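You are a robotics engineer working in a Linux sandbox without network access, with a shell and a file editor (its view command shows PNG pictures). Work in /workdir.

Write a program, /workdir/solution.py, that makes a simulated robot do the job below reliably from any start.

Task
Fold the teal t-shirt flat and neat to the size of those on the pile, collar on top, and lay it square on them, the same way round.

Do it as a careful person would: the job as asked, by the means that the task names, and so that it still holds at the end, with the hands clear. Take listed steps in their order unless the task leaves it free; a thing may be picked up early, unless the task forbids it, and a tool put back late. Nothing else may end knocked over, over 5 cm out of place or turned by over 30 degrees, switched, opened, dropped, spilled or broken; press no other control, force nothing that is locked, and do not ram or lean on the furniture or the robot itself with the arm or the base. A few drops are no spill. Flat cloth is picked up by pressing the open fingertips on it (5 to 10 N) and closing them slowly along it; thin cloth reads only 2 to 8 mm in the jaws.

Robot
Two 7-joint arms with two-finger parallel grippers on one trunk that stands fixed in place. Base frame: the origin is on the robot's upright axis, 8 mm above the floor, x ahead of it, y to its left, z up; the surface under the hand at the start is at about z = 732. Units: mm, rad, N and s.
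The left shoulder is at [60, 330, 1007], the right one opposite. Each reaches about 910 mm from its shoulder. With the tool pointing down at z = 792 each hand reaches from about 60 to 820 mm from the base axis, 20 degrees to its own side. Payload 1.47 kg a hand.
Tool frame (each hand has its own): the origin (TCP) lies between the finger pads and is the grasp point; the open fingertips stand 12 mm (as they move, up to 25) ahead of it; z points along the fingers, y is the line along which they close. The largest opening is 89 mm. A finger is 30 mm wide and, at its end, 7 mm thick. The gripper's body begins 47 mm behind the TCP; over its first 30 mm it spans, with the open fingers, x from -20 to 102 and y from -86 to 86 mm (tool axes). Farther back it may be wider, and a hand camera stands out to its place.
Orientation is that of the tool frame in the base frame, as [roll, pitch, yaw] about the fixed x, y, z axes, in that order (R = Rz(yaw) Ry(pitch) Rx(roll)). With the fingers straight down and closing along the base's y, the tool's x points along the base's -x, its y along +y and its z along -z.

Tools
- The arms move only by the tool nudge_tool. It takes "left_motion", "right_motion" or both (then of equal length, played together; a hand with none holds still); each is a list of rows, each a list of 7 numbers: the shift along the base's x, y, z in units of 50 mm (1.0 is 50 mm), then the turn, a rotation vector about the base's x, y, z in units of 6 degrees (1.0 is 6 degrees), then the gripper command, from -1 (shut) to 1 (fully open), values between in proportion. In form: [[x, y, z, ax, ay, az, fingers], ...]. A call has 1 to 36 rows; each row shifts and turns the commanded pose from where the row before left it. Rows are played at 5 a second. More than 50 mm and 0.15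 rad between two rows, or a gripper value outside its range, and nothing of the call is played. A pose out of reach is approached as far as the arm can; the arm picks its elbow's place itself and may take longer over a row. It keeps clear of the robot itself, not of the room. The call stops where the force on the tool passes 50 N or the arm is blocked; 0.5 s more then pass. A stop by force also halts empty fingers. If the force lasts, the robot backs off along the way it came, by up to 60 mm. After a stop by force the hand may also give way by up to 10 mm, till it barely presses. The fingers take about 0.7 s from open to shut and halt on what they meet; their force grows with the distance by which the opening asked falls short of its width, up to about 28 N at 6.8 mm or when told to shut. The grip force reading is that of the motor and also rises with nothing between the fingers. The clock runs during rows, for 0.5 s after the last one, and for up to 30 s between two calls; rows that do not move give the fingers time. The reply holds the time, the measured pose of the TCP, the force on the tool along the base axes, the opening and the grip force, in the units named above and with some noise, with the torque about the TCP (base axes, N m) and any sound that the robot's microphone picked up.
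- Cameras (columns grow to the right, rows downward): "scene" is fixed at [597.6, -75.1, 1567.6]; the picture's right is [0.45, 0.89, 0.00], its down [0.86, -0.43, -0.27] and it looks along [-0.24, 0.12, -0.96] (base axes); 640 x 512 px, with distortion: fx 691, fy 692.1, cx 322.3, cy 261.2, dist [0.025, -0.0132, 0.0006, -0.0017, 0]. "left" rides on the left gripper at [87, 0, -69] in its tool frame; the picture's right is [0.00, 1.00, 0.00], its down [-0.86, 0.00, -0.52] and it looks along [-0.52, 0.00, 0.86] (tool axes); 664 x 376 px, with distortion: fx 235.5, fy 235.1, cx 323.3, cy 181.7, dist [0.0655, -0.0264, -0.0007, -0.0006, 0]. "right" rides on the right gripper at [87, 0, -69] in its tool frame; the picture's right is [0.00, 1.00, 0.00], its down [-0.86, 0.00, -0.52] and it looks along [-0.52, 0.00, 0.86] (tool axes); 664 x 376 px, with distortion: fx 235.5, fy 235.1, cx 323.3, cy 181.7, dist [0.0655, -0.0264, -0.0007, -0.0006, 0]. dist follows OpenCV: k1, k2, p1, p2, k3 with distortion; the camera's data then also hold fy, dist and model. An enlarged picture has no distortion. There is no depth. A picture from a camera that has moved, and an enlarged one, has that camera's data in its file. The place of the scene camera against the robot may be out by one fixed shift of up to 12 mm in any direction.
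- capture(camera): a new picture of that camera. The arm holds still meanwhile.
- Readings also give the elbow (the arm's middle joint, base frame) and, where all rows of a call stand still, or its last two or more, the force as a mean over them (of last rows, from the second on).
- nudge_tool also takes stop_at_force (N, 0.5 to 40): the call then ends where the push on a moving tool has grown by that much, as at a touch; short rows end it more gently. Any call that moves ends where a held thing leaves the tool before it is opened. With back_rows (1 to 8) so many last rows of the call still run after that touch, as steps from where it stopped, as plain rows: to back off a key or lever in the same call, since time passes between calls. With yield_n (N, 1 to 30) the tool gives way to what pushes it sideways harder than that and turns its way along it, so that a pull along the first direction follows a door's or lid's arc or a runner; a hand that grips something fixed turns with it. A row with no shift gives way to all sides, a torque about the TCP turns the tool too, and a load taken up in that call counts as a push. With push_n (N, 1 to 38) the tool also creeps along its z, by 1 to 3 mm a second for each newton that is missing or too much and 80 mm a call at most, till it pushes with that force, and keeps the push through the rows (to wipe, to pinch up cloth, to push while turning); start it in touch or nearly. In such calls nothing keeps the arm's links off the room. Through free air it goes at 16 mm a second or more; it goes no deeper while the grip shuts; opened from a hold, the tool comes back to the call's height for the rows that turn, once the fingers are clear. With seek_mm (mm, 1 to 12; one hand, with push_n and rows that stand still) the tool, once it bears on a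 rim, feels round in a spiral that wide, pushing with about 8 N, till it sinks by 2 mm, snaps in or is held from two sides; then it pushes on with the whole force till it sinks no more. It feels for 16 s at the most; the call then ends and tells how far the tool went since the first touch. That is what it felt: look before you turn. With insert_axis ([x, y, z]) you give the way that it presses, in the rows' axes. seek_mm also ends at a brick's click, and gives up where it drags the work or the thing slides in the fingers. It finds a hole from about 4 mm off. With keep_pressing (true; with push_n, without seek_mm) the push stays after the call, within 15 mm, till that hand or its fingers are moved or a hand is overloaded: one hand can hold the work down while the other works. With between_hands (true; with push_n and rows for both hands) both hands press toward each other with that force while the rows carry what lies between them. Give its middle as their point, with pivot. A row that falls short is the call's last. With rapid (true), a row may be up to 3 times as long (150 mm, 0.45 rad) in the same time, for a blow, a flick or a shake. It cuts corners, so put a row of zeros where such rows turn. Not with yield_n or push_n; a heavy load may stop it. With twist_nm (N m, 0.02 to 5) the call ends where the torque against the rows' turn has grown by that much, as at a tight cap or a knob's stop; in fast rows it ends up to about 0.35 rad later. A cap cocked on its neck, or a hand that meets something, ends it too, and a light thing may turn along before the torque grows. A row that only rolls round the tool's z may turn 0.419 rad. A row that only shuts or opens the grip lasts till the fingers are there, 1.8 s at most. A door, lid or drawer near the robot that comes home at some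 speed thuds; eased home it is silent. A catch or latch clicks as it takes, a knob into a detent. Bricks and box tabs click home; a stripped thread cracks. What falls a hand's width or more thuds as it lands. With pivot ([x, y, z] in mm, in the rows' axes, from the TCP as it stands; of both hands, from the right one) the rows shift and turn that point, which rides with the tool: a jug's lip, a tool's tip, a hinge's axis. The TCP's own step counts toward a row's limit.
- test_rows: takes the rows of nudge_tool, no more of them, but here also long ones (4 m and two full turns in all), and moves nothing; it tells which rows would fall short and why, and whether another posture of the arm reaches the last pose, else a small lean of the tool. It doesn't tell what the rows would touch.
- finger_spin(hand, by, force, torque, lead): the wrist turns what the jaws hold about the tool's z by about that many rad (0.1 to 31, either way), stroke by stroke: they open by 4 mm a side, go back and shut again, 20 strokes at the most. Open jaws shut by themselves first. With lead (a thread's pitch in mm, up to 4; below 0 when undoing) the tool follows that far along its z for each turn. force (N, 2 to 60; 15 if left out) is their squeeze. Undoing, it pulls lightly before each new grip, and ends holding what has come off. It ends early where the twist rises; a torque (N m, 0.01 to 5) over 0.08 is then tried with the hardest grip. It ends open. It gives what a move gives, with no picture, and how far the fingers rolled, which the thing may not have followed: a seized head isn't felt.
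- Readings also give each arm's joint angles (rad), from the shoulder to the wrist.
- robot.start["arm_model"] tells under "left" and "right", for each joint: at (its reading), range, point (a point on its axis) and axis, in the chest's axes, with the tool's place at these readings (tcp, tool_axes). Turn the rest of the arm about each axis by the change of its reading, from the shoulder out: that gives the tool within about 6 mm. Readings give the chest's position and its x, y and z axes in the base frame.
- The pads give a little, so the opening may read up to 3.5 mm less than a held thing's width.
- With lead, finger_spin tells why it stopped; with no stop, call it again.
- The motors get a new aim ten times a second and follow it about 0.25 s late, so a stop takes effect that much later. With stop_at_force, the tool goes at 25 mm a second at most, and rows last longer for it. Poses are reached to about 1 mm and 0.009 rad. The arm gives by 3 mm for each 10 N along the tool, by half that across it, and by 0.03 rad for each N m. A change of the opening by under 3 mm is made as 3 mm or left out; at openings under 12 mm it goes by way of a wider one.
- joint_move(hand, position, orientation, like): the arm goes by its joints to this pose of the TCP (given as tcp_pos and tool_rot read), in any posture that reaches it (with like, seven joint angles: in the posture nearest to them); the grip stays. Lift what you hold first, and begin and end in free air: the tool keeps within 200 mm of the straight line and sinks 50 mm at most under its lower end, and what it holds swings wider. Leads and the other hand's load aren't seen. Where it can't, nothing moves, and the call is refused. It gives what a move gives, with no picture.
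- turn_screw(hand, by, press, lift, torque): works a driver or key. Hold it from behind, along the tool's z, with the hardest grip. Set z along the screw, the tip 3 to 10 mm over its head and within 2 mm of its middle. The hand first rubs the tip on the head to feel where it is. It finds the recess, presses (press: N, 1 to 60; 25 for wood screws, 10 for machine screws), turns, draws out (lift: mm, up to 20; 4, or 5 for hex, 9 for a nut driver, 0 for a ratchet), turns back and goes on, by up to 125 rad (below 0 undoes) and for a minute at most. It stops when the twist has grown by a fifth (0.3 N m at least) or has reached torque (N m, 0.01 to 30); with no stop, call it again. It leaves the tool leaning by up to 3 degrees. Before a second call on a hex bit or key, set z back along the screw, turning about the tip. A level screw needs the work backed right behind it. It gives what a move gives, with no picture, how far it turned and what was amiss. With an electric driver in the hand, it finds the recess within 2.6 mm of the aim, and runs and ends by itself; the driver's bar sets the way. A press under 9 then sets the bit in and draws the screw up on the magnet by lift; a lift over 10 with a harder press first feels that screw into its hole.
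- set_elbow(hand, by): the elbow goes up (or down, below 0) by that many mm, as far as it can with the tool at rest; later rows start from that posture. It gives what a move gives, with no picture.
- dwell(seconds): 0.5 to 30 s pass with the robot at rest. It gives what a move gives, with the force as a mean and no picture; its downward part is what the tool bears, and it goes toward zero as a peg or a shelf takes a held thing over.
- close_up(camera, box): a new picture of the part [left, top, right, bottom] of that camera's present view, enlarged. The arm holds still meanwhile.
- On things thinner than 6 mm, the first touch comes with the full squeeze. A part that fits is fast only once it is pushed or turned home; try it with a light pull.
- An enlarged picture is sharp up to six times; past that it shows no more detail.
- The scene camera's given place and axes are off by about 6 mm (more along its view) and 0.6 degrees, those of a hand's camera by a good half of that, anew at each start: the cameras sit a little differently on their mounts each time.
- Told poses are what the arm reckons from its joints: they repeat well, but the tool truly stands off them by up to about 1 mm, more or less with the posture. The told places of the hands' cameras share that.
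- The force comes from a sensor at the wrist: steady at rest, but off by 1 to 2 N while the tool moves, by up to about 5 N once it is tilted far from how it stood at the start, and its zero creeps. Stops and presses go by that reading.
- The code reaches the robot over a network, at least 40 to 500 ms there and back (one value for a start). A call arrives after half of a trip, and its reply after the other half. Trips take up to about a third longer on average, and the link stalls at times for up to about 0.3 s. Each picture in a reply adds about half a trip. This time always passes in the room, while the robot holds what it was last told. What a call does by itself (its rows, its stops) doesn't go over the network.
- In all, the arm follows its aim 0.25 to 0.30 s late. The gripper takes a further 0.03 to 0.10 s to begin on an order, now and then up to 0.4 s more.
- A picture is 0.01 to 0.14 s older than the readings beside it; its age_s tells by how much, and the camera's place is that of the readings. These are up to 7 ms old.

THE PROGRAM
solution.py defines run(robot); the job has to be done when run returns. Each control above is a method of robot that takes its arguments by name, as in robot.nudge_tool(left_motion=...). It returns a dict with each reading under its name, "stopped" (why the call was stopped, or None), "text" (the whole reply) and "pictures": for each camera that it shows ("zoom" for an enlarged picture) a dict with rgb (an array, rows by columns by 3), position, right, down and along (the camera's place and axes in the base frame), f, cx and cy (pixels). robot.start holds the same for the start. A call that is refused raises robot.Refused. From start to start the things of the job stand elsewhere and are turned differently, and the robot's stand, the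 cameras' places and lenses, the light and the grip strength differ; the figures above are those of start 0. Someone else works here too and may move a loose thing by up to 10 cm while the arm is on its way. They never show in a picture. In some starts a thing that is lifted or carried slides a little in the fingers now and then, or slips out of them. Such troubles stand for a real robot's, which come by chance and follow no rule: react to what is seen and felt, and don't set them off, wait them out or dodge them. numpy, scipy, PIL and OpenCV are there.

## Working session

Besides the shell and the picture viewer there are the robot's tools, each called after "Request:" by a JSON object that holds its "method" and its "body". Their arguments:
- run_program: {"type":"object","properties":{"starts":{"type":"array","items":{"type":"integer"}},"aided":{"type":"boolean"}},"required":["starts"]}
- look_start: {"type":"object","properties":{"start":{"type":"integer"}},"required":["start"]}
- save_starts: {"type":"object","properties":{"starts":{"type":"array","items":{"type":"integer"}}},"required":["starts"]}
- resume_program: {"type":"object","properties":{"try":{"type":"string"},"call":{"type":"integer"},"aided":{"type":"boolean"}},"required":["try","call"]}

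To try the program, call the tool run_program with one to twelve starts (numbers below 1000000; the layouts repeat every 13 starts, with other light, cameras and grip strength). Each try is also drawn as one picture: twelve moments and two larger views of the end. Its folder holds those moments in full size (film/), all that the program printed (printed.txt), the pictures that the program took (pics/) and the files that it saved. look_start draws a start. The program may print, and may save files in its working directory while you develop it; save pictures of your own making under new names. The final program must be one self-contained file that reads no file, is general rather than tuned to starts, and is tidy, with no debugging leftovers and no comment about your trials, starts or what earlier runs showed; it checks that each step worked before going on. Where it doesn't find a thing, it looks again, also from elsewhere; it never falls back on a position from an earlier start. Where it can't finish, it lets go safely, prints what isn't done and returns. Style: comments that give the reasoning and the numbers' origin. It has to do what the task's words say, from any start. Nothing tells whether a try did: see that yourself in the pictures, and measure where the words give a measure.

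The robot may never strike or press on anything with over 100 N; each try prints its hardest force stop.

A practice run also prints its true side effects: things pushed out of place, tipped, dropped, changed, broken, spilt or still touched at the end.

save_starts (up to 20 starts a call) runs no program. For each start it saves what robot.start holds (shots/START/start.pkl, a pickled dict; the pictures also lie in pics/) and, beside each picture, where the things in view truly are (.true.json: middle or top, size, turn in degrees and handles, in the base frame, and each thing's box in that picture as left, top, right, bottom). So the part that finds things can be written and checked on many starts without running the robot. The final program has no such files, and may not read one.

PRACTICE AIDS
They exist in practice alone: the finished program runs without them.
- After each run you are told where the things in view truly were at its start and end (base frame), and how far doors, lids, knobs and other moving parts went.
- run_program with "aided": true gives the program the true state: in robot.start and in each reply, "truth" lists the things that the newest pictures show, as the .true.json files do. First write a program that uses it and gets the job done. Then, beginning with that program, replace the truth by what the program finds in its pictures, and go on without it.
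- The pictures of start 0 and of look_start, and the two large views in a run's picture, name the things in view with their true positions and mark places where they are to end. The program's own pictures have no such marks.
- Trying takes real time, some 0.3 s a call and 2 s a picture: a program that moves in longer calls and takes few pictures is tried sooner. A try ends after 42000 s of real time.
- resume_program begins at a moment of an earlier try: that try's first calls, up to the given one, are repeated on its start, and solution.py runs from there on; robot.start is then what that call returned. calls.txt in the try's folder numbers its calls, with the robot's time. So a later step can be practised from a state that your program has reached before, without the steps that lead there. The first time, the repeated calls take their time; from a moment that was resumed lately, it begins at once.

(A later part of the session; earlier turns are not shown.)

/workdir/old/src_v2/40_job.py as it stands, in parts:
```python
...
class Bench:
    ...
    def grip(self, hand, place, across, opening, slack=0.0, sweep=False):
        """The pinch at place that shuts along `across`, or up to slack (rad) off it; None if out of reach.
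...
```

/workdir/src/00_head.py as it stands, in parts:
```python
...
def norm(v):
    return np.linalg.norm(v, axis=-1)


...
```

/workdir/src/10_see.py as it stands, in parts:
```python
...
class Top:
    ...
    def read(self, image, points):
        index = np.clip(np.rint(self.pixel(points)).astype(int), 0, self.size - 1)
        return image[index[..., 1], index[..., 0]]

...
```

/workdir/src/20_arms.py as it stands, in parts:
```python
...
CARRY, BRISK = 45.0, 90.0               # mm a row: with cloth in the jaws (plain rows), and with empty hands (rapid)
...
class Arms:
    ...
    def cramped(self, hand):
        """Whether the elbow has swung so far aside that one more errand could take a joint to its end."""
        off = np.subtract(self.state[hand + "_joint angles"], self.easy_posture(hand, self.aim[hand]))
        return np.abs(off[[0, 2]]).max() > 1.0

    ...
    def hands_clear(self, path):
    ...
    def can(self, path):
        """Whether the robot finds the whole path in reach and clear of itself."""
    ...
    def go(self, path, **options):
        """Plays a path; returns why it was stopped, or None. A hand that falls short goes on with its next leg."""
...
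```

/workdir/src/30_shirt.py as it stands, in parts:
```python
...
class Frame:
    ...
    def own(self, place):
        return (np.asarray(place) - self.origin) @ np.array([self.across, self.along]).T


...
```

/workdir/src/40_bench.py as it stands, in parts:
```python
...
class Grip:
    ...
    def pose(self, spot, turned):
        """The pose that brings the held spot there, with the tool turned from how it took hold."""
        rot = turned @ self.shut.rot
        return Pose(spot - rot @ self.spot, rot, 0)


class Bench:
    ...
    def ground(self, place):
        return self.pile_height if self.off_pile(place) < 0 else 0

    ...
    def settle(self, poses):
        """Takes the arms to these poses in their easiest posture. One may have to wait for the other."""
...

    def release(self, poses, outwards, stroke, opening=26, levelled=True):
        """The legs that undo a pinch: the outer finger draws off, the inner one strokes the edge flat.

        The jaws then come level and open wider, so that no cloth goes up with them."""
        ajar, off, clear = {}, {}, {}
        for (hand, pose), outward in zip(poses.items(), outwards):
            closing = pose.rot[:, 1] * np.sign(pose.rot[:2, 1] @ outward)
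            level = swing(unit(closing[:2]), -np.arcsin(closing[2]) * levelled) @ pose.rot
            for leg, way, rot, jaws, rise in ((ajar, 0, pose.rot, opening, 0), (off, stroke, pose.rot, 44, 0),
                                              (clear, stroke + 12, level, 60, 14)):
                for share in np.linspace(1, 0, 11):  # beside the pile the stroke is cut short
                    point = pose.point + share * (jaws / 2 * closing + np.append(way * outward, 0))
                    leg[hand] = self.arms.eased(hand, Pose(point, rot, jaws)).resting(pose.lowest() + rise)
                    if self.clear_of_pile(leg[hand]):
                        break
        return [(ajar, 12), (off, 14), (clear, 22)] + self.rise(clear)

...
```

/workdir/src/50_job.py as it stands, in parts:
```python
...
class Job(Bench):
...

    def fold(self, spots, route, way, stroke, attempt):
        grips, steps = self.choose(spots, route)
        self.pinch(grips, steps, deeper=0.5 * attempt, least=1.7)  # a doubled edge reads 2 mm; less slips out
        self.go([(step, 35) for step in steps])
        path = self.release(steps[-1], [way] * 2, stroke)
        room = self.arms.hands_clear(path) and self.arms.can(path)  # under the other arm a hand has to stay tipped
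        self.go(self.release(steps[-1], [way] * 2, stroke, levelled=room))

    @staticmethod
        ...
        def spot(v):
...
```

```bash
cd /workdir && sed -n 330,579p src/50_job.py
```

```text
            with contextlib.suppress(OutOfReach):
                return self.fold([spot(v) for v in marks], route, -out, 15, attempt)
        raise OutOfReach("the hands cannot fold the side in as it lies")

    def fold_in_half(self, sight, shirt, attempt):
        """Carries the shoulders over onto the hem, which brings the collar's front on top."""
        def middle(v):
            reaches = [side * sight.reach(shirt, (side, 0), v - 30, v + 30) for side in (1, -1)]
            return shirt.place((np.mean(reaches), v))

        def shoulder(side):
            u = side * (sight.reach(strip, (side, 0), 360, 390) - FINGER_HALF - 4)
            return sight.edge_along(strip.place((u, 350)), strip.along)

        def route(_, grip):
            radius = strip.own(grip.place)[1] - crease
            drawn = grip.place + draw * strip.along
            return ([(place, 20, STRAIGHT) for place in (grip.place, drawn) if draw]
                    + arch(drawn, -2 * radius * strip.along, 130, 16))

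        strip = Frame(sight.edge_along(middle(60), -shirt.along), bearing(middle(350) - middle(60)))
        # The shoulders' corners are to meet the hem; the loop of the fold and the pinch take up 26 mm.
        crease = (sight.reach(strip, (0, 1), -70, 70) - (NECK[1] - CORNER[1]) - 26) / 2
        # Where the hands could not both get to the hem, they first draw the whole shirt on.
        best = min(range(0, 161, 40), key=lambda by: (
            by / 5 + self.effort(*strip.place([(72, by - 50), (-72, by - 50)])) ** 2 / 200))
        log('half', crease, best, [strip.own(shoulder(s)).round() for s in (1, -1)]) #D
        self.where = strip.place((0, 80 + best))
        spots = [self.edge_grips(shoulder(side), -strip.along, 26 + 3 * attempt, 1.15) for side in (1, -1)]
        for draw in (best, best / 2, best + 40, 0):
            with contextlib.suppress(OutOfReach):
                return self.fold(spots, route, -strip.along, 28, attempt)
        raise OutOfReach("the hands cannot fold the shirt in half where it lies")

    @staticmethod
    def as_halved(angle, sight):
        """Checks that the shirt is folded over, print up; returns the sight of it and its frame.

        Its collar may still hang over the table's edge."""
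        if abs(sight.area / FOLDED_AREA - 1) > 0.25 or sight.print_area < PRINT_AREA / 3:
            raise Setback("the shirt is not folded in half")
        return sight, fit_folded(sight.edge, [angle])[0]

    def as_packet(self, angle, sight, finished=False):
        """Checks that the shirt is smooth and shaped like those on the pile; returns the sight of it and its frame."""
        self.as_halved(angle, sight)
        packet, miss = fit_folded(sight.edge, [angle])
        size = np.ptp(packet.own(sight.edge), axis=0)
        # An edge this far inside the outline means that a lower layer sticks out too far.
        collar = norm(sight.top.xy - packet.place((0, LENGTH / 2))) < COLLAR
        creased = sight.top.area(sight.creases(JUT_LIMIT) & ~collar)
        log('size', size, miss, sight.print_area, creased) #D
        # A mean miss of two pixels passes, and so does one crease of 6 cm, whose shadow is 5 mm wide.
        # Hanging from the hands and being patted smooths the shirt, so less is asked of it before that.
        most_miss, most_creased = np.multiply((4.4, 300) if finished else (5.6, 1200), self.leeway)
        if miss > most_miss or creased > most_creased or np.abs(size - (WIDTH, LENGTH)).max() > SIZE_LIMIT:
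            raise Setback("the folded shirt is not as neat as the others")
        if finished and not sight.shows_collar(packet):
            raise Setback("the collar does not lie smooth and in the middle")
        return sight, packet

    # Putting it on the pile

    def beside_pile(self, sight):
        """The place for the folded shirt next to the pile, with room for a hand between the two."""
        return self.pile.place((np.sign(self.pile.own(sight.centre)[0]) * (WIDTH + 90), -10))

    def turn_round(self, sight, packet):
        """Turns the folded shirt like the pile, at a place from where it can be put on it."""
        # Its corners sweep 145 mm. Two hands work best straight ahead of the trunk; one needs it next to the pile.
        if all(self.arms.distance(hand, self.pile.origin) < REACH + WIDTH / 2 for hand in HANDS):
            goal = self.free_place(sight.centre, 160, lambda places: norm(places - (540, -30)) ** 2 / 100)
        else:
            goal = self.free_place(self.beside_pile(sight), 160, lambda places: 0)
        self.slide(sight, goal, wrap(self.pile.angle - packet.angle))

    def carry(self, sight, packet, attempt):
        """Peels the folded shirt up by both sides, lets it hang and rolls it down onto the pile, fold first."""
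        fold, collar = -sight.reach(packet, (0, -1), -60, 60), sight.reach(packet, (0, 1), -70, 70)
        # The lower half is what the upper one and the fold's 15 mm leave over. The hands take it 35 mm from its hem.
        drop = NECK[1] - (collar - fold) - 15 - 35
        edges = [sight.edge_along(packet.place((0, fold + drop)), side * packet.across) for side in (1, -1)]
        packet = Frame(packet.place((packet.own(np.mean(edges, 0))[0], fold)), packet.angle)
        goal = Frame(self.pile.place((-2, (fold - collar) / 2 + 2)), self.pile.angle)
        twist, half, top = wrap(goal.angle - packet.angle), norm(edges[0] - edges[1]) / 2, self.pile_height
        log('packet', collar - fold, 2 * half, np.degrees(twist)) #D

        def route(_, grip):
            u = packet.own(grip.place)[0]
            u += np.sign(u) * 6  # keeps the cloth between the hands taut
            # Quarter circles about the fold: up from the table, and, a little slack, down onto the pile.
            up = [(packet.place((u, drop * np.cos(a) + 25 * np.sin(a))), grip.z - self.z + 10 + drop * np.sin(a),
                   STRAIGHT) for a in (0.15, 0.6, 1.1)]
            first, last = packet.place((0, 20)), goal.place((0, -25))
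            across = [(Frame(first + (last - first) * share, packet.angle + twist * share).place((u, 0)),
                       drop + top + 35, turn(UP, twist * share)) for share in (0, 0.33, 0.66, 1)]
            down = [(goal.place((u, drop * np.cos(a) - 25 * np.sin(a))), top + 8 + (drop - 50) * np.sin(a),
                     turn(UP, twist)) for a in (np.pi / 2, 1.1, 0.7, 0.35, 0.12, 0)]
            return up + across + down

        # To catch the lower half too, the hands bite as far in as they can without touching each other.
        for apart in range(92 if attempt else 104, 120, 6):
            spots = [self.edge_grips(edge, -side * packet.across, half - apart / 2, 0.4, rake=RAKE)
                     for side, edge in zip((1, -1), edges)]
            with contextlib.suppress(OutOfReach):
                grips, steps = self.choose(spots, route, steady=1.3)
                break
        else:
            raise OutOfReach("the two hands cannot carry the shirt to the pile")
        # All the layers keep the jaws over 6 mm apart. With under 5, the lower half is loose and may fall open.
        self.pinch(grips, steps, layers=3, deeper=0.5 * attempt, least=5.6 if attempt < 2 else 4)
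        self.go([(step, 35) for step in steps[:7]])
        self.check_hold(grips)
        if attempt < 2 and self.pile_moved(self.arms.picture(self.arms.nearer(goal.origin)), 12):
            back = [(step, 30) for step in steps[5::-1]]
            self.go(back + self.release(steps[0], [packet.across, -packet.across], 30, 44))
            self.measure_pile()
            raise Setback("the pile has been moved")
        self.go([(step, 30) for step in steps[7:]])
        self.where = self.pile.origin
        self.go(self.release(steps[-1], [goal.across, -goal.across], 30, 44))

    def draw_onto_pile(self, sight, packet, attempt):
        """With one hand: takes the side next to the pile by its middle, and draws the shirt up over the pile's edge."""
        side = -np.sign(self.pile.own(sight.centre)[0])
        beside = self.beside_pile(sight)
        if not self.ground(sight.centre) and norm(sight.centre - beside) > 30:
            self.slide(sight, beside, wrap(self.pile.angle - packet.angle))
            sight, packet = self.as_packet(self.pile.angle, self.look())
        own = packet.own(sight.edge)
        packet = Frame(packet.place((own.min(0) + own.max(0)) / 2), packet.angle)
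        edge = sight.edge_along(packet.place((0, -14)), side * packet.across)  # level with its centre of weight
        twist, way = turn(UP, wrap(self.pile.angle - packet.angle)), -side * self.pile.own(packet.origin)[0]
        # (way still to go, height over the pile): held this high, the cloth slides over the edge without pushing it.
        stages = (223, 40), (158, 45), (108, 55), (53, 58), (18, 38), (0, 18), (0, 12)

        def route(_, grip):
            # The pinch shoves the shirt back by about 22 mm, and its heavy fold swings out by 7.
            u, v = packet.own(grip.place) + (22 * side, 7)
            return [(grip.place, grip.z - self.z + 20, STRAIGHT)] + [
                (self.pile.place((u - side * back, v)), self.pile_height + height, twist)
                for back, height in stages if back < max(way, 1)]

        grips, steps = self.choose([self.edge_grips(edge, -side * packet.across, 40, 0.3, rake=RAKE)], route)
        self.pinch(grips, steps, layers=3, deeper=0.5 * attempt, least=4)
        self.go([(step, 25) for step in steps])
        self.where = self.pile.origin
        self.go(self.release(steps[-1], [side * self.pile.across], 0, 44))  # a lone stroke would shift the upper half

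    def stack(self, sight, packet, attempt):
        try:
            if V['one']: raise OutOfReach #D
            self.carry(sight, packet, attempt)
        except OutOfReach:
            self.draw_onto_pile(sight, packet, attempt)
        _DBG['name'] = 'placed' #D

    def as_stacked(self, sight, finished=False):
        """Checks that the shirt lies on the pile, square and still folded."""
        if not self.ground(sight.centre):
            raise Setback("the shirt is not on the pile")
        own = self.pile.own(sight.edge)
        log('placed', own.min(0), own.max(0), sight.area / np.ptp(own, axis=0).prod()) #D
        if _DBG['name'] == 'patted': side_view(self, self.arms.nearer(self.pile.origin)) #D
        if V['redo'] and _DBG['name'] == 'patted': V.update(redo=False); raise Setback('test') #D
        self.as_packet(self.pile.angle, sight, finished)
        beyond = np.array([own.max(0), -own.min(0)]) - (WIDTH / 2, LENGTH / 2)
        if beyond.max() > (JUT_LIMIT + 1) * self.leeway or beyond.min() < 3 - SIZE_LIMIT:
            raise Setback("the shirt does not lie square on the pile")

    def pat(self):
        """Pats the shirt down on the pile; friction between the layers then keeps the loops of its folds flat."""
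        hand, z, path = self.arms.nearer(self.pile.origin), self.z + self.pile_height, []
        rot = tool(bearing(self.arms.outward(hand, self.pile.origin)))
        for v, u in itertools.product((45, -22, -87), (0, -63, 63)):  # from the collar to 3 cm within the edges
            pose = self.arms.eased(hand, Pose(np.append(self.pile.place((u, v)), z), rot, 20))
            # About 5 N squeezes the folded shirt to 10 mm. The pauses keep the fingers from cutting corners.
            high, low = ({hand: pose.resting(z + height)} for height in (50, 9))
            path += [(high, CARRY), (high, CARRY), (low, 21), (low, 21), (high, 21)]
        self.go(path)

    # The whole job

    def insist(self, step, seen, before, after):
        """Does a step and returns what after() makes of the sight.

        If it failed, it is tried again as long as before() finds the shirt as it was."""
        for attempt in range(4):
            try:
                step(*seen, attempt)
            except OutOfReach:
                raise
            except Setback:
                log('setback', __import__('sys').exc_info()[1]); _DBG['name'] = 'again' #D
                self.recover()
            sight = self.look()
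            try:
                return after(sight)
            except Setback as setback:
                log('setback', setback) #D
                trouble = setback
            try:
                seen = before(sight)
            except Setback:
                break
        raise trouble

    def fold_and_stack(self):
        sight, shirt = self.flatten()
        _DBG['shirt'] = (shirt.origin.tolist(), float(shirt.angle)) #D
        # A side that is hard to reach goes first, so that the other can make up for it.
        first = max((1, -1), key=lambda side: self.effort(*shirt.place(SIDE_SPOTS * (side, 1))) > 200)
        for *folded, side in ((first,), (first, -first)):
            touched = partial(self.as_strip, shirt, folded + [side])
            _DBG['name'] = f'side{side}' #D
            sight, shirt = self.insist(partial(self.fold_side, side), (sight, shirt),
                                       partial(touched, folded), partial(touched, folded + [side]))
        _DBG['name'] = 'half' #D
        halved = self.insist(self.fold_in_half, (sight, shirt), partial(self.as_strip, shirt, (1, -1), (1, -1)),
                             partial(self.as_halved, shirt.angle + np.pi))
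        self.turn_round(*halved)
        self.measure_pile()
        as_packet = partial(self.as_packet, self.pile.angle)
        turned = as_packet(self.look())
        _DBG['name'] = 'placed' #D
        self.insist(self.stack, turned, as_packet, self.as_stacked)
        self.pat()
        _DBG['name'] = 'patted' #D
        self.as_stacked(self.look(), finished=True)


def run(robot):
    V.update(VARIANTS.get(round(10 * robot.start['pictures']['scene']['position'][0]), {})); log('variant', V) #D
    job = Job(robot)
    try:
        job.survey()
        for _ in range(7):
            if _ == V['tries']: break #D
            try:
                return job.fold_and_stack()
            except Setback as setback:
                log('restart', setback); _DBG['name'] = 'restart' #D
                trouble = setback
                job.leeway += 0.07  # in the end, edges may be off by the 23 mm that still count as neat
                job.recover()
    except (Setback, GiveUp, robot.Refused) as reason:
        import traceback; log(traceback.format_exc()) #D
        trouble = reason
        job.let_go()
    print("The shirt is not neatly on the pile:", trouble)
```

```bash
cd /workdir && sed -n 215,272p src/40_bench.py; cat src/20_arms.py
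```

```text
            eye = place if only else place + (-40, 200 if hand == "left" else -200)
            views[hand] = self.arms.viewpoint(hand, self.at(eye, height), self.at(place, 0))
        return views

    def look(self, height=8):
        """Looks at the shirt, whose edges lie about this high over its support, till all of it is in view."""
        arms, sight = self.arms, None
        for _ in range(3):
            # On the pile it is seen just as the pile was measured, so that the camera's errors cancel.
            ground = self.ground(self.where)
            only = arms.nearer(self.pile.origin) if ground else None
            views = self.viewpoints(self.where, only)
            if any(norm(arms.aim[hand].point - pose.point) > 50 for hand, pose in views.items()):
                arms.go([(views, BRISK)])
            self.settle({hand: pose for hand, pose in views.items() if arms.cramped(hand)})
            pictures = {hand: arms.picture(hand) for hand in ([only] if only else HANDS)}
            try:
                sight = Sight(pictures.values(), self.where, self.z + ground + height)
            except Setback:
                self.search()
                continue
            self.where = sight.centre
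            if sight.whole and self.ground(self.where) == ground:
                break
        if sight is None:
            raise GiveUp("the shirt is not on the table")
        record(self, sight, list(pictures.values())[0], only or 'left', ground + height) #D
        if not ground and self.pile_moved(pictures[arms.nearer(self.pile.origin)], 30):
            self.measure_pile()
        return sight

    # What is easy for the hands. Costs count in degrees of the tool's lean: 100 is awkward, 200 hardly possible.

    def hands_for(self, a, b):
        """Which hand takes which of two places so that the arms do not cross."""
        return min((HANDS, HANDS[::-1]), key=lambda hands: sum(map(self.arms.distance, hands, (a, b))))

    def abreast(self, left, right):
        """1 if hands at these places stand side by side, 0 if one is behind the other, below 0 if crossed."""
        ahead = sum(direction(bearing((left + right) / 2 - self.arms.shoulder[hand][:2])) for hand in HANDS)
        return np.sin(bearing(left - right) - bearing(ahead))

    def strain(self, hand, places):
        """The cost of a pinch at these places. Past 34 degrees only a finger's corner bites, so it soars there."""
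        lean = self.arms.lean_needed(hand, places, self.z)
        return lean + np.clip(6 * (lean - 34), 0, 300) + lack(self.arms.distance(hand, places), 300) / 2

    def effort(self, *places):
        """The strain of getting a hand to each of one or two places, with the arms uncrossed."""
        efforts = []
        for hands in itertools.permutations(HANDS, len(places)):
            at = dict(zip(hands, places))
            crossed = len(at) == 2 and self.abreast(at["left"], at["right"]) < -0.6
            efforts.append(NEVER * crossed + sum(self.strain(hand, place) for hand, place in at.items()))
        return np.min(efforts, 0, initial=2 * NEVER)

    # Taking hold and letting go

# ----------------------------------------------------------------------- arms

WIDE = 89.0                             # the jaws' largest opening
TIP = np.array([0.0, 0.0, 24.5])        # the shut fingertips, in tool axes
FINGER_HALF = 15.0                      # half a finger's width
LENS = np.array([87.0, 0.0, -69.0])     # the hand camera, in tool axes
# Balls that enclose the fingers, the gripper, the wrist and the camera: x, y, z from the tips, and radius.
HAND_SHAPE = np.array([(0, 12, -15, 20), (0, -12, -15, 20), (0, 25, -48, 26), (0, -25, -48, 26),
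                       (0, 40, -88, 34), (0, -40, -88, 34), (0, 22, -130, 44), (0, -22, -130, 44),
                       (0, 0, -180, 46), (0, 0, -230, 50), (0, 0, -280, 56),
                       (94, 0, -110, 34), (58, 0, -155, 22)], float)
HAND_GAP = 8.0                          # the least room left between the two hands
WRIST_TURN = 2.3                        # of the wrist's 3.05 rad either way; the arm's posture uses up the rest
REACH = 870.0                           # on the table, from under the shoulder, with the tool leant out
STRAIGHT = np.eye(3)                    # no turn
CARRY, BRISK = 45.0, 90.0               # mm a row: with cloth in the jaws (plain rows), and with empty hands (rapid)
MOST_ROWS = 36                          # in one call
EMPTY = 0.7                             # empty jaws shut to less than this, jaws with any cloth in them do not


def shortening(opening):
    """How far the fingertips draw back as they open: they swing on 55 mm links, straight at 18 mm."""
    return 54.4 - np.sqrt(55.0 ** 2 - (opening / 2 - 9) ** 2)


class Pose:
    """Where a hand's fingertips are, how the tool is turned and how far the jaws are open."""

    def __init__(self, point, rot, opening):
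        self.point, self.rot, self.opening = np.asarray(point, float), rot, opening

    @property
    def tcp(self):
        return self.point - self.rot @ TIP

    def moved(self, shift=0.0, opening=None):
        return Pose(self.point + shift, self.rot, self.opening if opening is None else opening)

    def lowest(self):
        """Height of the lowest corner of the fingertips and of the gripper's body."""
        tips = [(x, y * (self.opening / 2 + 7), -shortening(self.opening))
                for x in (-FINGER_HALF, FINGER_HALF) for y in (-1, 1)]
        body = [(x, y, -47 - TIP[2]) for x in (-20, 102) for y in (-86, 86)]
        return self.point[2] + np.min(np.array(tips + body) @ self.rot[2])

    def resting(self, z):
        """The pose, raised or lowered till its lowest corner is at z."""
        return self.moved((z - self.lowest()) * UP)

    def gap(self, other):
        """Clear distance between two hands; the robot's own check leaves out grippers and cameras."""
        mine, theirs = (pose.point + HAND_SHAPE[:, :3] @ pose.rot.T for pose in (self, other))
        return np.min(norm(mine[:, None] - theirs) - HAND_SHAPE[:, 3:] - HAND_SHAPE[:, 3])

    def towards(self, other, share):
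        return Pose(self.point + (other.point - self.point) * share,
                    turn(turn_between(self.rot, other.rot), share) @ self.rot,
                    self.opening + (other.opening - self.opening) * share)


class Arms:
    """Moves the hands along paths. A path is a list of legs: ({hand: Pose}, mm a row)."""

    def __init__(self, robot):
        self.robot = robot
        self.state = robot.start
        self.aim = {hand: self.measured(hand) for hand in HANDS}
        for hand in HANDS: #D
            if self.aim[hand].opening < 15 and self.state[hand + '_finger_force'] > 5: self.aim[hand].opening = 0 #D
        note(robot.start); _DBG['calls'] = 0 #D
        self.floor = 870.0  # the least height for a wrist's middle; set when the table has been felt
        self.shoulder = {}
        for hand in HANDS:
            model = robot.start["arm_model"][hand]
            joints = np.array(model["point"])
            self.shoulder[hand] = joints[0] + self.state["chest position"]
        # Both arms are built alike. 20 mm are kept back from the stretched arm's span.
        self.span = norm(joints[3] - joints[0]) + norm(joints[4] - joints[3]) - 20
        hand_axis, from_wrist = np.array(model["tool_axes"][2]), np.array(model["tcp"]) - joints[4]
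        self.hand_length = from_wrist @ hand_axis + TIP[2]
        self.hand_offset = norm(np.cross(from_wrist, hand_axis))

    def measured(self, hand):
        rot = Rotation.from_euler("xyz", self.state[hand + "_tool_rot"]).as_matrix()
        return Pose(self.state[hand + "_tcp_pos"] + rot @ TIP, rot, self.state[hand + "_gripper_width"])

    def holds(self, hand):
        return self.aim[hand].opening == 0 and self.state[hand + "_gripper_width"] > EMPTY

    def easy_posture(self, hand, pose):
        """Joint angles near those that reach a pose with the elbow up, which leaves every joint most room."""
        sign = self.robot.start["arm_model"][hand]["axis"][0][2]
        return [float(sign * bearing(pose.point - self.shoulder[hand])), 0, 0, 1.8, 0, 1.2, 0]

    def cramped(self, hand):
        """Whether the elbow has swung so far aside that one more errand could take a joint to its end."""
        off = np.subtract(self.state[hand + "_joint angles"], self.easy_posture(hand, self.aim[hand]))
        return np.abs(off[[0, 2]]).max() > 1.0

    # What the arms can reach

    def distance(self, hand, places):
        return norm(places - self.shoulder[hand][:2])

    def nearer(self, place):
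        return min(HANDS, key=lambda hand: self.distance(hand, place))

    def outward(self, hand, point):
        return unit(point[:2] - self.shoulder[hand][:2])

    def stretch(self, hand, pose):
        """Distance from shoulder to wrist, which sits off the tool's axis on the shoulder's side."""
        rel = pose.point - self.hand_length * pose.rot[:, 2] - self.shoulder[hand]
        along = rel @ pose.rot[:, 2]
        return np.hypot(along, norm(rel - along * pose.rot[:, 2]) - self.hand_offset)

    def wrist_height(self, pose):
        return pose.point[2] - self.hand_length * pose.rot[2, 2] - self.hand_offset * norm(pose.rot[:2, 2])

    def reaches(self, hand, pose):
        return self.stretch(hand, pose) <= self.span

    def lean_needed(self, hand, places, z):
        """The outward lean, in degrees, that lets the fingertips reach these places; NEVER if none does."""
        leans = np.radians(np.arange(0, 91, 5))
        rise = z - self.shoulder[hand][2] + self.hand_length * np.cos(leans) - self.hand_offset * np.sin(leans)
        reach = self.hand_length * np.sin(leans) + self.hand_offset * np.cos(leans)
        reach = np.where(np.abs(rise) < self.span, reach + np.sqrt(np.abs(self.span ** 2 - rise ** 2)), 0)
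        last = np.argmax(reach) + 1
        distance = self.distance(hand, places)
        lean = np.interp(distance, reach[:last], np.degrees(leans[:last]), right=NEVER)
        return np.where(distance < 250, NEVER, lean)  # nearer than this the hand meets its own arm's foot

    def eased(self, hand, pose):
        """The pose, with the tool leant outward as far as it must be to get there."""
        step = swing(self.outward(hand, pose.point), np.radians(3))
        while not self.reaches(hand, pose):
            leant = Pose(pose.point, step @ pose.rot, pose.opening)
            if self.wrist_height(leant) < self.floor or self.stretch(hand, leant) > self.stretch(hand, pose):
                break
            pose = leant
        return pose

    def viewpoint(self, hand, eye, target):
        """The pose that sees target from eye, or from as near to eye as the arm gets."""
        eye = np.array(eye, float)
        for _ in range(40):
            outward = self.outward(hand, eye)
            sight = unit(target - eye)
            # With 24 degrees of lean the spot under the camera lies in the picture's finger-free part.
            rot = swing(unit(sight[:2]), np.arccos(-sight[2])) @ tool(bearing(outward), np.radians(24))
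            pose = Pose(eye + rot @ (TIP - LENS), rot, WIDE)
            if self.reaches(hand, pose):
                break
            eye -= np.append(15 * outward, 3)
        return pose

    # Moving

    @staticmethod
    def row(a, b):
        return [*((b.tcp - a.tcp) / 50).tolist(), *(np.degrees(turn_between(a.rot, b.rot)) / 6).tolist(),
                float(np.clip(2 * b.opening / WIDE - 1, -1, 1))]

    def rows(self, path, whole=False):
        """The path as rows for each hand (with whole, one row a leg), each row's leg, and the last poses."""
        now = {hand: self.aim[hand] for poses, _ in path for hand in poses}
        rows, legs = {hand: [] for hand in now}, []
        for leg, (poses, pace) in enumerate(path):
            count = 1
            for hand, pose in poses.items():
                angle = norm(turn_between(now[hand].rot, pose.rot))
                way = norm(pose.point - now[hand].point) + TIP[2] * angle
                jaws = abs(pose.opening - now[hand].opening)
                # A plain row may turn 0.15 rad, a rapid one more; the jaws make about 30 mm in a row.
                count = max(count, way / pace, angle / (0.24 if pace > CARRY else 0.14), jaws / 30)
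            count = 1 if whole else int(np.ceil(count - 1e-6))
            for hand, start in now.items():
                steps = [start.towards(poses.get(hand, start), k / count) for k in range(count + 1)]
                rows[hand] += [self.row(a, b) for a, b in zip(steps, steps[1:])]
            legs += [leg] * count
            now.update(poses)
        return rows, legs, now

    def hands_clear(self, path):
        now = dict(self.aim)
        for poses, _ in path:
            for share in (0.33, 0.66, 1):
                left, right = (now[hand].towards(poses.get(hand, now[hand]), share) for hand in HANDS)
                if left.gap(right) < HAND_GAP:
                    return False
            now.update(poses)
        return True

    def can(self, path):
        """Whether the robot finds the whole path in reach and clear of itself."""
        rows = self.rows(path[:MOST_ROWS], whole=True)[0]
        try:
            text = self.robot.test_rows(**{hand + "_motion": rows[hand] for hand in rows})["text"]
        except self.robot.Refused as refusal:
            text = str(refusal)
        note({}); 'every row' in text or log('test', text) #D
        return "every row is in reach" in text

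    def go(self, path, **options):
        """Plays a path; returns why it was stopped, or None. A hand that falls short goes on with its next leg."""
        rows, legs, ends = self.rows(path)
        if max(pace for _, pace in path) > CARRY:
            options["rapid"] = True
        for first in range(0, len(legs), MOST_ROWS):
            self.state = self.robot.nudge_tool(
                **{hand + "_motion": rows[hand][first:first + MOST_ROWS] for hand in rows}, **options)
            note(self.state) #D
            stopped = self.state["stopped"]
            cut = re.search(r"(?:stopped in|(left|right) hand out of reach.*?) rows? (\d+)", self.state["text"])
            if cut or stopped:
                break
        last = min(first + int(cut[2]) if cut else first + MOST_ROWS, len(legs)) - 1
        for hand, end in ends.items():
            # Rows count from the commanded pose. Where a call was cut off, or the hand is farther from its
            # aim than the arm gives under a press, that is where the hand stands.
            there = self.measured(hand)
            short = norm(there.point - end.point) > 8 or norm(turn_between(there.rot, end.rot)) > 0.06
            log(' ', hand[0], len(rows[hand]), there.point, 'w', there.opening, 'F', np.array(self.state[hand + '_contact_force']), 'q', np.array(self.state[hand + '_joint angles']).round(1), *(('SHORT', there.point - end.point, norm(turn_between(there.rot, end.rot))) if short else ())) #D
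            jaws = (rows[hand][last][6] + 1) * WIDE / 2
            self.aim[hand] = there.moved(opening=jaws) if short or cut or stopped else end
        extra = [l for l in self.state['text'].split('\n') if not l.startswith(('left_', 'right_', 'chest', 'time', 'left joints', 'right joints', 'truth'))] #D
        extra = [l for l in extra if not l.startswith(('stops so', 'hardest'))]; extra and log('   !', ' / '.join(extra)[:400]) #D
        if cut and not stopped:
            # Going on from the measured pose adds to a press each time, so it ends at three times a pinch's force.
            if max(norm(self.state[hand + "_contact_force"]) for hand in ends) > 20:
                return f"the {cut[1]} hand fell short"
            (poses, pace), *rest = path[legs[last]:]
            if len(poses) == 2:
                rest.insert(0, ({OTHER[cut[1]]: poses[OTHER[cut[1]]]}, pace))
            return self.go(rest, **options) if rest else None
        return stopped

    def swing_to(self, hand, pose):
        """Goes to a pose by the joints, into the easy posture."""
        self.state = self.robot.joint_move(
            hand=hand, position=pose.tcp.tolist(), like=self.easy_posture(hand, pose),
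            orientation=Rotation.from_matrix(pose.rot).as_euler("xyz").tolist())
        note(self.state); log('  jm', hand, np.array(self.state[hand + '_joint angles']).round(1)) #D
        self.aim[hand] = self.measured(hand).moved(opening=self.aim[hand].opening)

    # Seeing

    def picture(self, hand):
        note({}) #D
        return self.prepared(hand, self.robot.capture(camera=hand)["pictures"][hand])

    def prepared(self, hand, picture):
        """A hand camera's picture without its colour cast; "clear" marks what the fingers do not hide."""
        pose = self.measured(hand)
        clear = np.ones(picture["rgb"].shape[:2], np.uint8)
        for side in (-1, 1):
            # A finger and its links, a few mm too large: (half width, thickness, distance from the tip).
            shape = [(x * half, side * (pose.opening / 2 + y), z - shortening(pose.opening))
                     for half, thick, z in ((19, 12, 3), (20, 20, -35), (22, 40, -60))
                     for x in (-1, 1) for y in (-5, thick)]
            pixels = project(dict(picture, dist=np.zeros(5)), pose.point + np.array(shape) @ pose.rot.T)
            cv2.fillConvexPoly(clear, cv2.convexHull(np.rint(pixels).astype(np.int32)), 0)
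        return dict(balanced(picture), clear=clear > 0)
```

```bash
cd /workdir && cat src/10_see.py src/30_shirt.py
```

```text
# ------------------------------------------------------------------- pictures

def project(picture, points):
    """Pixels of base-frame points; far outside the picture for points that it cannot show."""
    rel = np.asarray(points, np.float32) - np.float32(picture["position"])
    depth = rel @ np.float32(picture["along"])
    x, y = (np.clip(rel @ np.float32(picture[axis]) / np.maximum(depth, 1), -5, 5) for axis in ("right", "down"))
    k1, k2, p1, p2, k3 = (float(k) for k in picture.get("dist", np.zeros(5)))
    r2 = x * x + y * y
    gain = 1 + r2 * (k1 + r2 * (k2 + r2 * k3))
    u = picture["cx"] + picture["f"] * (x * gain + 2 * p1 * x * y + p2 * (r2 + 2 * x * x))
    v = picture["cy"] + picture.get("fy", picture["f"]) * (y * gain + p1 * (r2 + 2 * y * y) + 2 * p2 * x * y)
    pixels = np.stack([u, v], -1).astype(np.float32)
    pixels[(depth < 1) | (gain < 0.9)] = -1e4  # past the picture's corners the lens model folds back
    return pixels


def rays(picture, pixels):
    """Base-frame directions of sight through pixels."""
    matrix = np.array([[picture["f"], 0, picture["cx"]],
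                       [0, picture.get("fy", picture["f"]), picture["cy"]], [0, 0, 1]])
    flat = cv2.undistortPoints(np.array(pixels, float).reshape(-1, 1, 2), matrix,
                               np.array(picture.get("dist", np.zeros(5)), float))[:, 0]
    return flat @ np.array([picture["right"], picture["down"]]) + picture["along"]


def on_plane(picture, pixels, z):
    """Where the sight lines through pixels meet the level plane at height z."""
    sight = rays(picture, pixels)
    eye = np.asarray(picture["position"])
    return (eye + sight * ((z - eye[2]) / np.minimum(sight[:, 2:], -1e-3)))[:, :2]


def meeting_point(eyes, sights):
    """The point nearest to several sight lines."""
    across = [np.eye(3) - np.outer(unit(s), unit(s)) for s in sights]
    return np.linalg.lstsq(sum(across), sum(a @ e for a, e in zip(across, eyes)), rcond=None)[0]


def balanced(picture):
    """The picture without its colour cast, judged by its bright greyish pixels (the table top)."""
    pixels = picture["rgb"][::4, ::4].reshape(-1, 3).astype(np.float32)
    bright = pixels.max(1)
    grey = (np.ptp(pixels, axis=1) < 0.22 * bright) & (bright > 90) & (bright < 250)
    if grey.mean() < 0.03:
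        return picture
    cast = np.median(pixels[grey] / pixels[grey].mean(1, keepdims=True), 0)
    return dict(picture, rgb=np.clip(picture["rgb"] / cast + 0.5, 0, 255).astype(np.uint8))


def tealness(rgb):
    """How far red falls short of green and blue: about 0.5 on teal, 0 on grey, in any light."""
    red, green, blue = cv2.split(cv2.GaussianBlur(rgb, (3, 3), 0.7).astype(np.float32))
    score = (np.minimum(green, blue) - red) / (np.maximum(green, blue) + 8)
    return np.where((blue > 0.6 * green) & (blue < 1.35 * green), score, 0)  # neither plain green nor plain blue


TEAL = 0.2  # a pixel that is half shirt and half (brighter) table scores about this


def disc(radius):
    return cv2.getStructuringElement(cv2.MORPH_ELLIPSE, (2 * int(radius) + 1,) * 2)


def opened(mask, radius):
    return cv2.morphologyEx(mask.astype(np.uint8), cv2.MORPH_OPEN, disc(radius)) > 0


def grown(mask, radius):
    return cv2.dilate(mask.astype(np.uint8), disc(radius)) > 0


def largest(mask):
    count, labels, stats, _ = cv2.connectedComponentsWithStats(mask.astype(np.uint8))
    return labels == 1 + np.argmax(stats[1:, cv2.CC_STAT_AREA]) if count > 1 else mask.astype(bool)


def middle_pixel(mask):
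    return np.argwhere(mask).mean(0)[::-1]


def shirt_pixels(picture):
    return largest(opened(tealness(picture["rgb"]) > TEAL, 2))


class Top:
    """A square grid on a level plane, on which pictures are laid as if seen from straight above."""

    def __init__(self, centre, half, pitch):
        self.pitch = pitch
        self.size = int(2 * half / pitch)
        self.origin = np.asarray(centre[:2], float) - half
        steps = np.arange(self.size, dtype=np.float32)
        self.xy = self.point(np.stack(np.meshgrid(steps, steps), -1)).astype(np.float32)

    def point(self, pixel):
        return self.origin + np.asarray(pixel) * self.pitch

    def pixel(self, point):
        return (np.asarray(point) - self.origin) / self.pitch

    def lay(self, picture, z, *images):
        pixels = project(picture, np.dstack([self.xy, np.full(self.xy.shape[:2], z, np.float32)]))
        return [cv2.remap(image, pixels, None, cv2.INTER_LINEAR) for image in images]

    def read(self, image, points):
        index = np.clip(np.rint(self.pixel(points)).astype(int), 0, self.size - 1)
        return image[index[..., 1], index[..., 0]]

    def fill(self, polygon):
        mask = np.zeros((self.size, self.size), np.uint8)
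        cv2.fillPoly(mask, [np.rint(self.pixel(polygon) * 16).astype(np.int32)], 1, shift=4)
        return mask > 0

    def outline(self, mask):
        """The mask's outer edge, anticlockwise as seen from above."""
        found = cv2.findContours(mask.astype(np.uint8), cv2.RETR_EXTERNAL, cv2.CHAIN_APPROX_NONE)[0]
        edge = max(found, key=cv2.contourArea)
        return self.point(edge[::1 if cv2.contourArea(edge, True) > 0 else -1, 0])

    def depth(self, mask):
        """Distance to the mask's edge in mm: above zero inside, below outside."""
        inside, outside = (cv2.distanceTransform(m.astype(np.uint8), cv2.DIST_L2, 5) for m in (mask, ~mask))
        return np.where(mask, inside - 0.5, 0.5 - outside) * self.pitch

    def area(self, mask):
        return mask.sum() * self.pitch ** 2


def table_pixels(rgb, shirt, clear):
    """The smooth patch round the shirt that has the colour of the shirt's surroundings."""
    shade = np.log(cv2.GaussianBlur(rgb, (0, 0), 1.5).astype(np.float32) + 8)
    ring = grown(shirt, 22) & ~grown(shirt, 10) & clear
    if not ring.any():
        return ring
    change = shade - np.median(shade[ring], 0)
    light = change.mean(2)
    slope = np.hypot(*np.gradient(light))
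    # Lamps and lens change the brightness across the top by far more than its tint, but slowly.
    alike = (norm(change - light[..., None]) < 0.06) & (np.abs(light) < 0.5) & (slope < 0.015) & clear
    labels = cv2.connectedComponents(opened(alike, 4).astype(np.uint8))[1]
    votes = np.bincount(labels[ring], minlength=2)[1:]
    return labels == 1 + np.argmax(votes) if votes.any() else np.zeros_like(ring)


# ------------------------------------------------------------------ the shirt

# The cut of this t-shirt, measured lying flat: across from its middle line, and along from the hem to the collar.
HEM, ARMPIT, CUFF_LOW, CUFF_TOP, SHOULDER, NECK = np.array(
    [(155, 0), (156, 250), (195, 245), (240, 322), (145, 384), (47, 427)], float)
HALF_OUTLINE = np.array([HEM, ARMPIT, CUFF_LOW, CUFF_TOP, SHOULDER, NECK, (20, 414)])
MIRROR = np.array([-1.0, 1.0])
OUTLINE = np.vstack([HALF_OUTLINE, (HALF_OUTLINE * MIRROR)[::-1]])


def traced(polygon, step):
    """Evenly spaced points round a closed polygon."""
    ring = np.vstack([polygon, polygon[:1]])
    way = np.append(0, np.cumsum(norm(np.diff(ring, axis=0))))
    marks = np.arange(0, way[-1], step)
    return np.stack([np.interp(marks, way, ring[:, k]) for k in (0, 1)], -1)


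TRACE = traced(OUTLINE, 8)
BODY_TRACE = TRACE[(TRACE[:, 1] >= SHOULDER[1]) | (TRACE[:, 1] < 220)]  # the sleeves lie too variously to count

# A folded shirt, as measured on the pile, about its middle. The hem lies level with the shoulders' corners.
WIDTH, LENGTH = 188.0, 229.0
COLLAR = 78.0  # the collar's seams lie within this distance of the middle between its tips
CORNER = np.array([WIDTH / 2, np.interp(WIDTH / 2, (NECK[0], SHOULDER[0]), (NECK[1], SHOULDER[1]))])
HALF_FOLDED = np.array([(WIDTH / 2, NECK[1] - LENGTH), CORNER, *HALF_OUTLINE[-2:]]) - (0, NECK[1] - LENGTH / 2)
FOLDED = np.vstack([HALF_FOLDED, (HALF_FOLDED * MIRROR)[::-1]])
FLAT_AREA, FOLDED_AREA = (cv2.contourArea(np.float32(shape)) for shape in (OUTLINE, FOLDED))
PRINT_AREA = 3000.0  # the yellow print on the chest, by which the front is known

# What counts as neat: 25 mm on the size, of which a pixel is kept back, and 15 mm for what sticks out.
SIZE_LIMIT, JUT_LIMIT = 23.0, 15.0


class Frame:
    """A garment's own axes on the table: across, and along towards its collar."""

    def __init__(self, origin, angle):
        self.origin, self.angle = np.asarray(origin, float), angle
        self.along = direction(angle)
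        self.across = -leftward(self.along)

    def way(self, own):
        return np.asarray(own) @ np.array([self.across, self.along])

    def place(self, own):
        return self.origin + self.way(own)

    def own(self, place):
        return (np.asarray(place) - self.origin) @ np.array([self.across, self.along]).T


def fit_outline(edge, model, frames):
    """Slides the model's points onto an edge from several first guesses: the best frame and its mean miss."""
    tree = cKDTree(edge)

    def slid(frame, limits):
        for limit in limits:  # points that miss by more than this hardly count: their cloth is tucked away
            miss, index = tree.query(frame.place(model))
            weight = 1 / (1 + (miss / limit) ** 2) ** 2
            own, seen = (np.average(points, 0, weight) for points in (model, edge[index]))
            m = ((model - own) * weight[:, None]).T @ (edge[index] - seen)
            angle = np.arctan2(m[0, 1] - m[1, 0], m[0, 0] + m[1, 1]) + np.pi / 2
            frame = Frame(seen - Frame((0, 0), angle).way(own), angle)
        return frame, np.minimum(tree.query(frame.place(model))[0], 30).mean()

    best, _ = min((slid(frame, (60, 60, 40, 40, 25, 25, 15, 15)) for frame in frames), key=lambda result: result[1])
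    return slid(best, np.linspace(30, 10, 40))


def fit_folded(edge, angles):
    """The frame of a folded shirt with this outline, and the mean miss of its shape.

    The outline is first scaled to the model's area, since a lens is known to 2 or 3 % only."""
    centre = edge.mean(0)
    scale = np.sqrt(FOLDED_AREA / cv2.contourArea(np.float32(edge)))
    return fit_outline(centre + scale * (edge - centre), traced(FOLDED, 5), [Frame(centre, a) for a in angles])


def coloured(rgb):
    """Pixels of a strong colour (over 40 % saturation, and not in deep shade) other than teal."""
    hsv = cv2.cvtColor(cv2.GaussianBlur(rgb, (3, 3), 0.7), cv2.COLOR_RGB2HSV)
    return (hsv[..., 1] > 105) & (hsv[..., 2] > 70) & (tealness(rgb) < TEAL / 2)


def cloth_score(rgb):
    """Like tealness, but the chest print counts as cloth too. Also marks the print."""
    score = tealness(rgb)
    teal = opened(score > TEAL, 1)
    within = np.zeros(score.shape, np.uint8)
    if teal.any():
        cv2.fillConvexPoly(within, cv2.convexHull(np.argwhere(teal & largest(grown(teal, 3)))[:, ::-1]), 1)
    red, green, blue = cv2.split(cv2.GaussianBlur(rgb, (3, 3), 0.7).astype(np.float32))
    # Yellow, and its blend with teal, lacks blue; the orange of the pile also lacks green.
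    yellow = np.where((within > 0) & (green > 0.76 * red), (green - blue) / (green + 8), 0)
    burnt_out = green > 215  # there the print pales
    return np.maximum(score, yellow), (yellow > np.where(burnt_out, 0.15, 0.4)) & (red > 0.9 * green)


def shadow_lines(rgb, cloth):
    """By what share plain teal cloth is darker than that within 1 cm, on a grid of 2 mm."""
    plain = ~grown(~cloth | (tealness(rgb) < 0.33), 2)
    shade = np.log(rgb[..., 1:].mean(2, dtype=np.float32) + 8)
    near, round_about = (cv2.GaussianBlur(shade * plain, (0, 0), sigma)
                         / (cv2.GaussianBlur(np.float32(plain), (0, 0), sigma) + 1e-6) for sigma in (1, 5))
    return (round_about - near) * plain


class Sight:
    """The shirt as seen from above: what one picture shows as cloth and no other as bare."""

    def __init__(self, pictures, centre, z):
        self.top = top = Top(centre, 450, 2.0)  # a hand camera's pixel covers 2 mm from half a metre
        score = np.full((top.size, top.size), np.inf, np.float32)
        printed, self.shadow = np.zeros(score.shape, bool), np.zeros(score.shape)
        for picture in pictures:
            layers = np.dstack([*cloth_score(picture["rgb"]), picture["clear"]])
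            cloth, colour, clear = cv2.split(top.lay(picture, z, layers.astype(np.float32))[0])
            score = np.where(clear > 0.99, np.minimum(score, cloth), score)
            printed |= colour > 0.5
            self.shadow = np.maximum(self.shadow, shadow_lines(top.lay(picture, z, picture["rgb"])[0], clear > 0.99))
        unseen = np.isinf(score)
        self.mask = ndimage.binary_fill_holes(largest(opened((score > TEAL) & ~unseen, 1)))
        self.area = top.area(self.mask)
        if self.area < FOLDED_AREA / 13:  # no heap is as small as that
            raise Setback("the shirt is not in view")
        self.print_area = top.area(printed & ~grown(~self.mask, 3))
        self.edge = top.outline(self.mask)
        self.centre = top.point(middle_pixel(self.mask))
        self.whole = (grown(self.mask, 2) & unseen).sum() < 15  # at most 15 mm of its edge are hidden
        self.rgb = np.zeros((top.size, top.size, 3), np.uint8) #D
        for p in pictures: #D
            rgb, clear = top.lay(p, z, p['rgb'], p['clear'].astype(np.float32)); self.rgb[clear > 0.99] = rgb[clear > 0.99] #D

    def inward(self, place):
        """From a place on the edge towards the cloth that a pinch there would gather."""
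        cloth = self.top.xy[self.mask]
        return unit(cloth[norm(cloth - place) < 35].mean(0) - place)

    def edge_along(self, place, way):
        """Where a line from a place on the cloth leaves it."""
        line = place + np.arange(0, 300)[:, None] * unit(way)
        return line[np.argmin(self.top.read(self.mask, line))]

    def reach(self, frame, way, low, high):
        """How far the outline reaches along one of the frame's axes, between two marks on the other."""
        own = frame.own(self.edge)
        other = own @ np.abs(way[::-1])
        return np.max(own[(other >= low) & (other <= high)] @ way, initial=-np.inf)

    def creases(self, margin):
        """Where folds and edges cast shadows, this far inside the outline. The knit's mottle stays under 8 %."""
        return (self.shadow > 0.08) & (self.top.depth(self.mask) > margin)

    def tips(self):
        """The corners of the outline, sharpest first."""
        # On a straight edge cloth fills half of a disc round a place; at a corner of 160 degrees, 44 %.
        kernel = disc(30 / self.top.pitch).astype(np.float32)
        share = self.top.read(cv2.filter2D(self.mask.astype(np.float32), -1, kernel / kernel.sum()), self.edge)
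        found = []
        for k in np.argsort(share):
            if share[k] < 0.44 and all(norm(self.edge[k] - place) > 45 for place in found):
                found.append(self.edge[k])
        return found

    def neck(self):
        """The neck's frame, if the outline shows it: a shallow notch between two tips, on a line of symmetry."""
        hull = np.sort(cv2.convexHull(self.edge.astype(np.float32), returnPoints=False)[:, 0])
        best, neck = 0.835, None  # about the hollow of a shoulder, up to 83 % of a flat shirt mirrors onto itself
        for i, j in zip(hull, np.roll(hull, -1)):
            a, b = self.edge[[i, j]]
            half = norm(b - a) / 2
            # The neck lies about 210 mm from the cloth's centre, the armpits' notches nearer.
            if not 0.7 < half / NECK[0] < 1.3 or norm((a + b) / 2 - self.centre) < 178:
                continue
            chord = Frame((a + b) / 2, bearing(leftward(a - b)))
            notch = chord.own(np.roll(self.edge, -i, 0)[:(j - i) % len(self.edge)])
            depth = -notch[np.abs(notch[:, 0]) < 15, 1].mean()
            # The notch is 13 mm deep, and 40 mm from the tips flat shoulders have fallen away by 18 mm.
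            falls = [-self.reach(chord, (0, 1), u - 5, u + 5) for u in (half + 40, -half - 40)]
            axis = Frame(chord.origin, bearing(chord.origin - self.centre))
            symmetry = self.top.read(self.mask, axis.place(axis.own(self.top.xy[self.mask]) * MIRROR)).mean()
            if 4 < depth < 28 and 2 < min(falls) and max(falls) < 45 and symmetry > best:
                best, neck = symmetry, axis
        return neck

    def shows_collar(self, packet):
        """Whether a folded shirt's outline has the collar's two tips, and the notch between them, in its middle."""
        own = packet.own(self.edge)
        tips = np.array([max(own[side * own[:, 0] > 0], key=lambda point: point[1]) for side in (-1, 1)])
        depth = tips[:, 1].min() - self.reach(packet, (0, 1), -12, 12)
        # A rumpled collar has lost both a tenth of its width and most of its notch's 13 mm.
        return abs(tips[:, 0].mean()) < SIZE_LIMIT and (np.ptp(tips[:, 0]) > 0.9 * 2 * NECK[0] or depth > 5)

    def beside(self, neck, distance):
        """The places on the outline at this distance either side of the neck."""
        edge = np.roll(self.edge, -np.argmin(norm(self.edge - neck.origin)), 0)
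        return edge[norm(edge - neck.origin) > distance][[0, -1]]
```

```bash
cd /workdir && cat src/80_x.py && python3 - <<'P'
import re
def sub(f, a, b):
    s = open('src/'+f).read()
    assert s.count(a) == 1, (f, a, s.count(a))
    open('src/'+f, 'w').write(s.replace(a, b))

sub('40_bench.py', '''            if any(norm(arms.aim[hand].point - pose.point) > 50 for hand, pose in views.items()):
                arms.go([(views, BRISK)])
            self.settle({hand: pose for hand, pose in views.items() if arms.cramped(hand)})
''', '''            if any(arms.astray(hand, pose) for hand, pose in views.items()):
                arms.go([(views, BRISK)])
            self.settle({hand: pose for hand, pose in views.items() if arms.cramped(hand) or arms.astray(hand, pose)})
''')
sub('20_arms.py', '''    def easy_posture(self, hand, pose):''', '''    def astray(self, hand, pose):
        """Whether a hand is so far from a pose that its camera would show something else."""
        return norm(self.aim[hand].point - pose.point) > 50

    def easy_posture(self, hand, pose):''')
sub('40_bench.py', '''    def release(self, poses, outwards, stroke, opening=26, levelled=True):
        """The legs that undo a pinch: the outer finger draws off, the inner one strokes the edge flat.
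''', '''    def release(self, poses, outwards, stroke, opening=26, levelled=True, lift=0.0):
        """The legs that undo a pinch: the outer finger draws off, the inner one strokes the edge flat, rising by lift.
''')
sub('40_bench.py', '''            for leg, way, rot, jaws, rise in ((ajar, 0, pose.rot, opening, 0), (off, stroke, pose.rot, 44, 0),
                                              (clear, stroke + 12, level, 60, 14)):
''', '''            for leg, way, rot, jaws, rise in ((ajar, 0, pose.rot, opening, 0.375 * lift),
                                              (off, stroke, pose.rot, 44, lift),
                                              (clear, stroke + 12, level, 60, lift + 14)):
''')
sub('50_job.py', '''    def fold(self, spots, route, way, stroke, attempt):''', '''    def fold(self, spots, route, way, stroke, attempt, lift=0.0):''')
sub('50_job.py', '''        path = self.release(steps[-1], [way] * 2, stroke)
        room = self.arms.hands_clear(path) and self.arms.can(path)  # under the other arm a hand has to stay tipped
        self.go(self.release(steps[-1], [way] * 2, stroke, levelled=room))
''', '''        release = partial(self.release, steps[-1], [way] * 2, stroke, lift=lift)
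        # Under the other arm a hand has to stay tipped.
        self.go(release(levelled=self.arms.hands_clear(release()) and self.arms.can(release())))
''')
sub('50_job.py', '''                return self.fold([spot(v) for v in marks], route, -out, 15, attempt)
''', '''                # A stroke that stayed as low as the two layers are thick would drag the lower one along.
                return self.fold([spot(v) for v in marks], route, -out, 15, attempt, lift=8)
''')
sub('50_job.py', '''            # The pinch shoves the shirt back by about 22 mm, and its heavy fold swings out by 7.
            u, v = packet.own(grip.place) + (22 * side, 7)
''', '''            # The pinch shoves the shirt back by about 22 mm on the table, and by 12 on the rougher pile.
            # Its heavy fold swings out by 7.
            u, v = packet.own(grip.place) + ((12 if self.ground(grip.place) else 22) * side, 7)
''')
P
grep -n "placed\|packet\|size" runs/049_start36/printed.txt | cut -c1-160 | head -60
```

```text
BIG = [[100, -900], [1200, -900], [1200, 700], [100, 700]]
STATES += [dict(time=156.1, z=738.7, table=BIG, pile=([446, -394], -0.14), pile_height=42, where=[420, 0], shirt=None, V={}),
           dict(time=139.8, z=749.5, table=BIG, pile=([506, -448], -0.33), pile_height=42, where=[500, 0], shirt=None, V={})]
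MODE = dict(staged=True, ups=(0, 0, 0), stroke=28)
def run(robot):
    self = resumed(robot); arms = self.arms
    def snap(name):
        for c in HANDS: cv2.imwrite(f'x{name}_{c[0]}.jpg', robot.capture(camera=c)['pictures'][c]['rgb'][..., ::-1])
        log(name, [(arms.measured(h).point.round(), round(arms.measured(h).lowest() - self.z, 1), int(np.degrees(bearing(arms.aim[h].rot[:, 0])))) for h in HANDS])
    way = -self.shirt.along if hasattr(self, 'shirt') else leftward(unit((arms.aim['left'].point - arms.aim['right'].point)[:2]))
    self.where = (arms.aim['left'].point + arms.aim['right'].point)[:2] / 2 - 90 * way
    path = self.release(dict(arms.aim), [way] * 2, MODE['stroke'])
    for k, up in enumerate(MODE['ups']):
        path[k] = ({h: p.moved(up * UP) for h, p in path[k][0].items()}, path[k][1])
    if MODE['staged']:
        snap('0')
        for k, leg in enumerate(path[:3]):
            self.go([leg]); snap(str(k + 1))
        path = path[3:]
    self.go(path); _DBG['name'] = 'half'
    with contextlib.suppress(Setback): self.as_packet(bearing(way), self.look())
```

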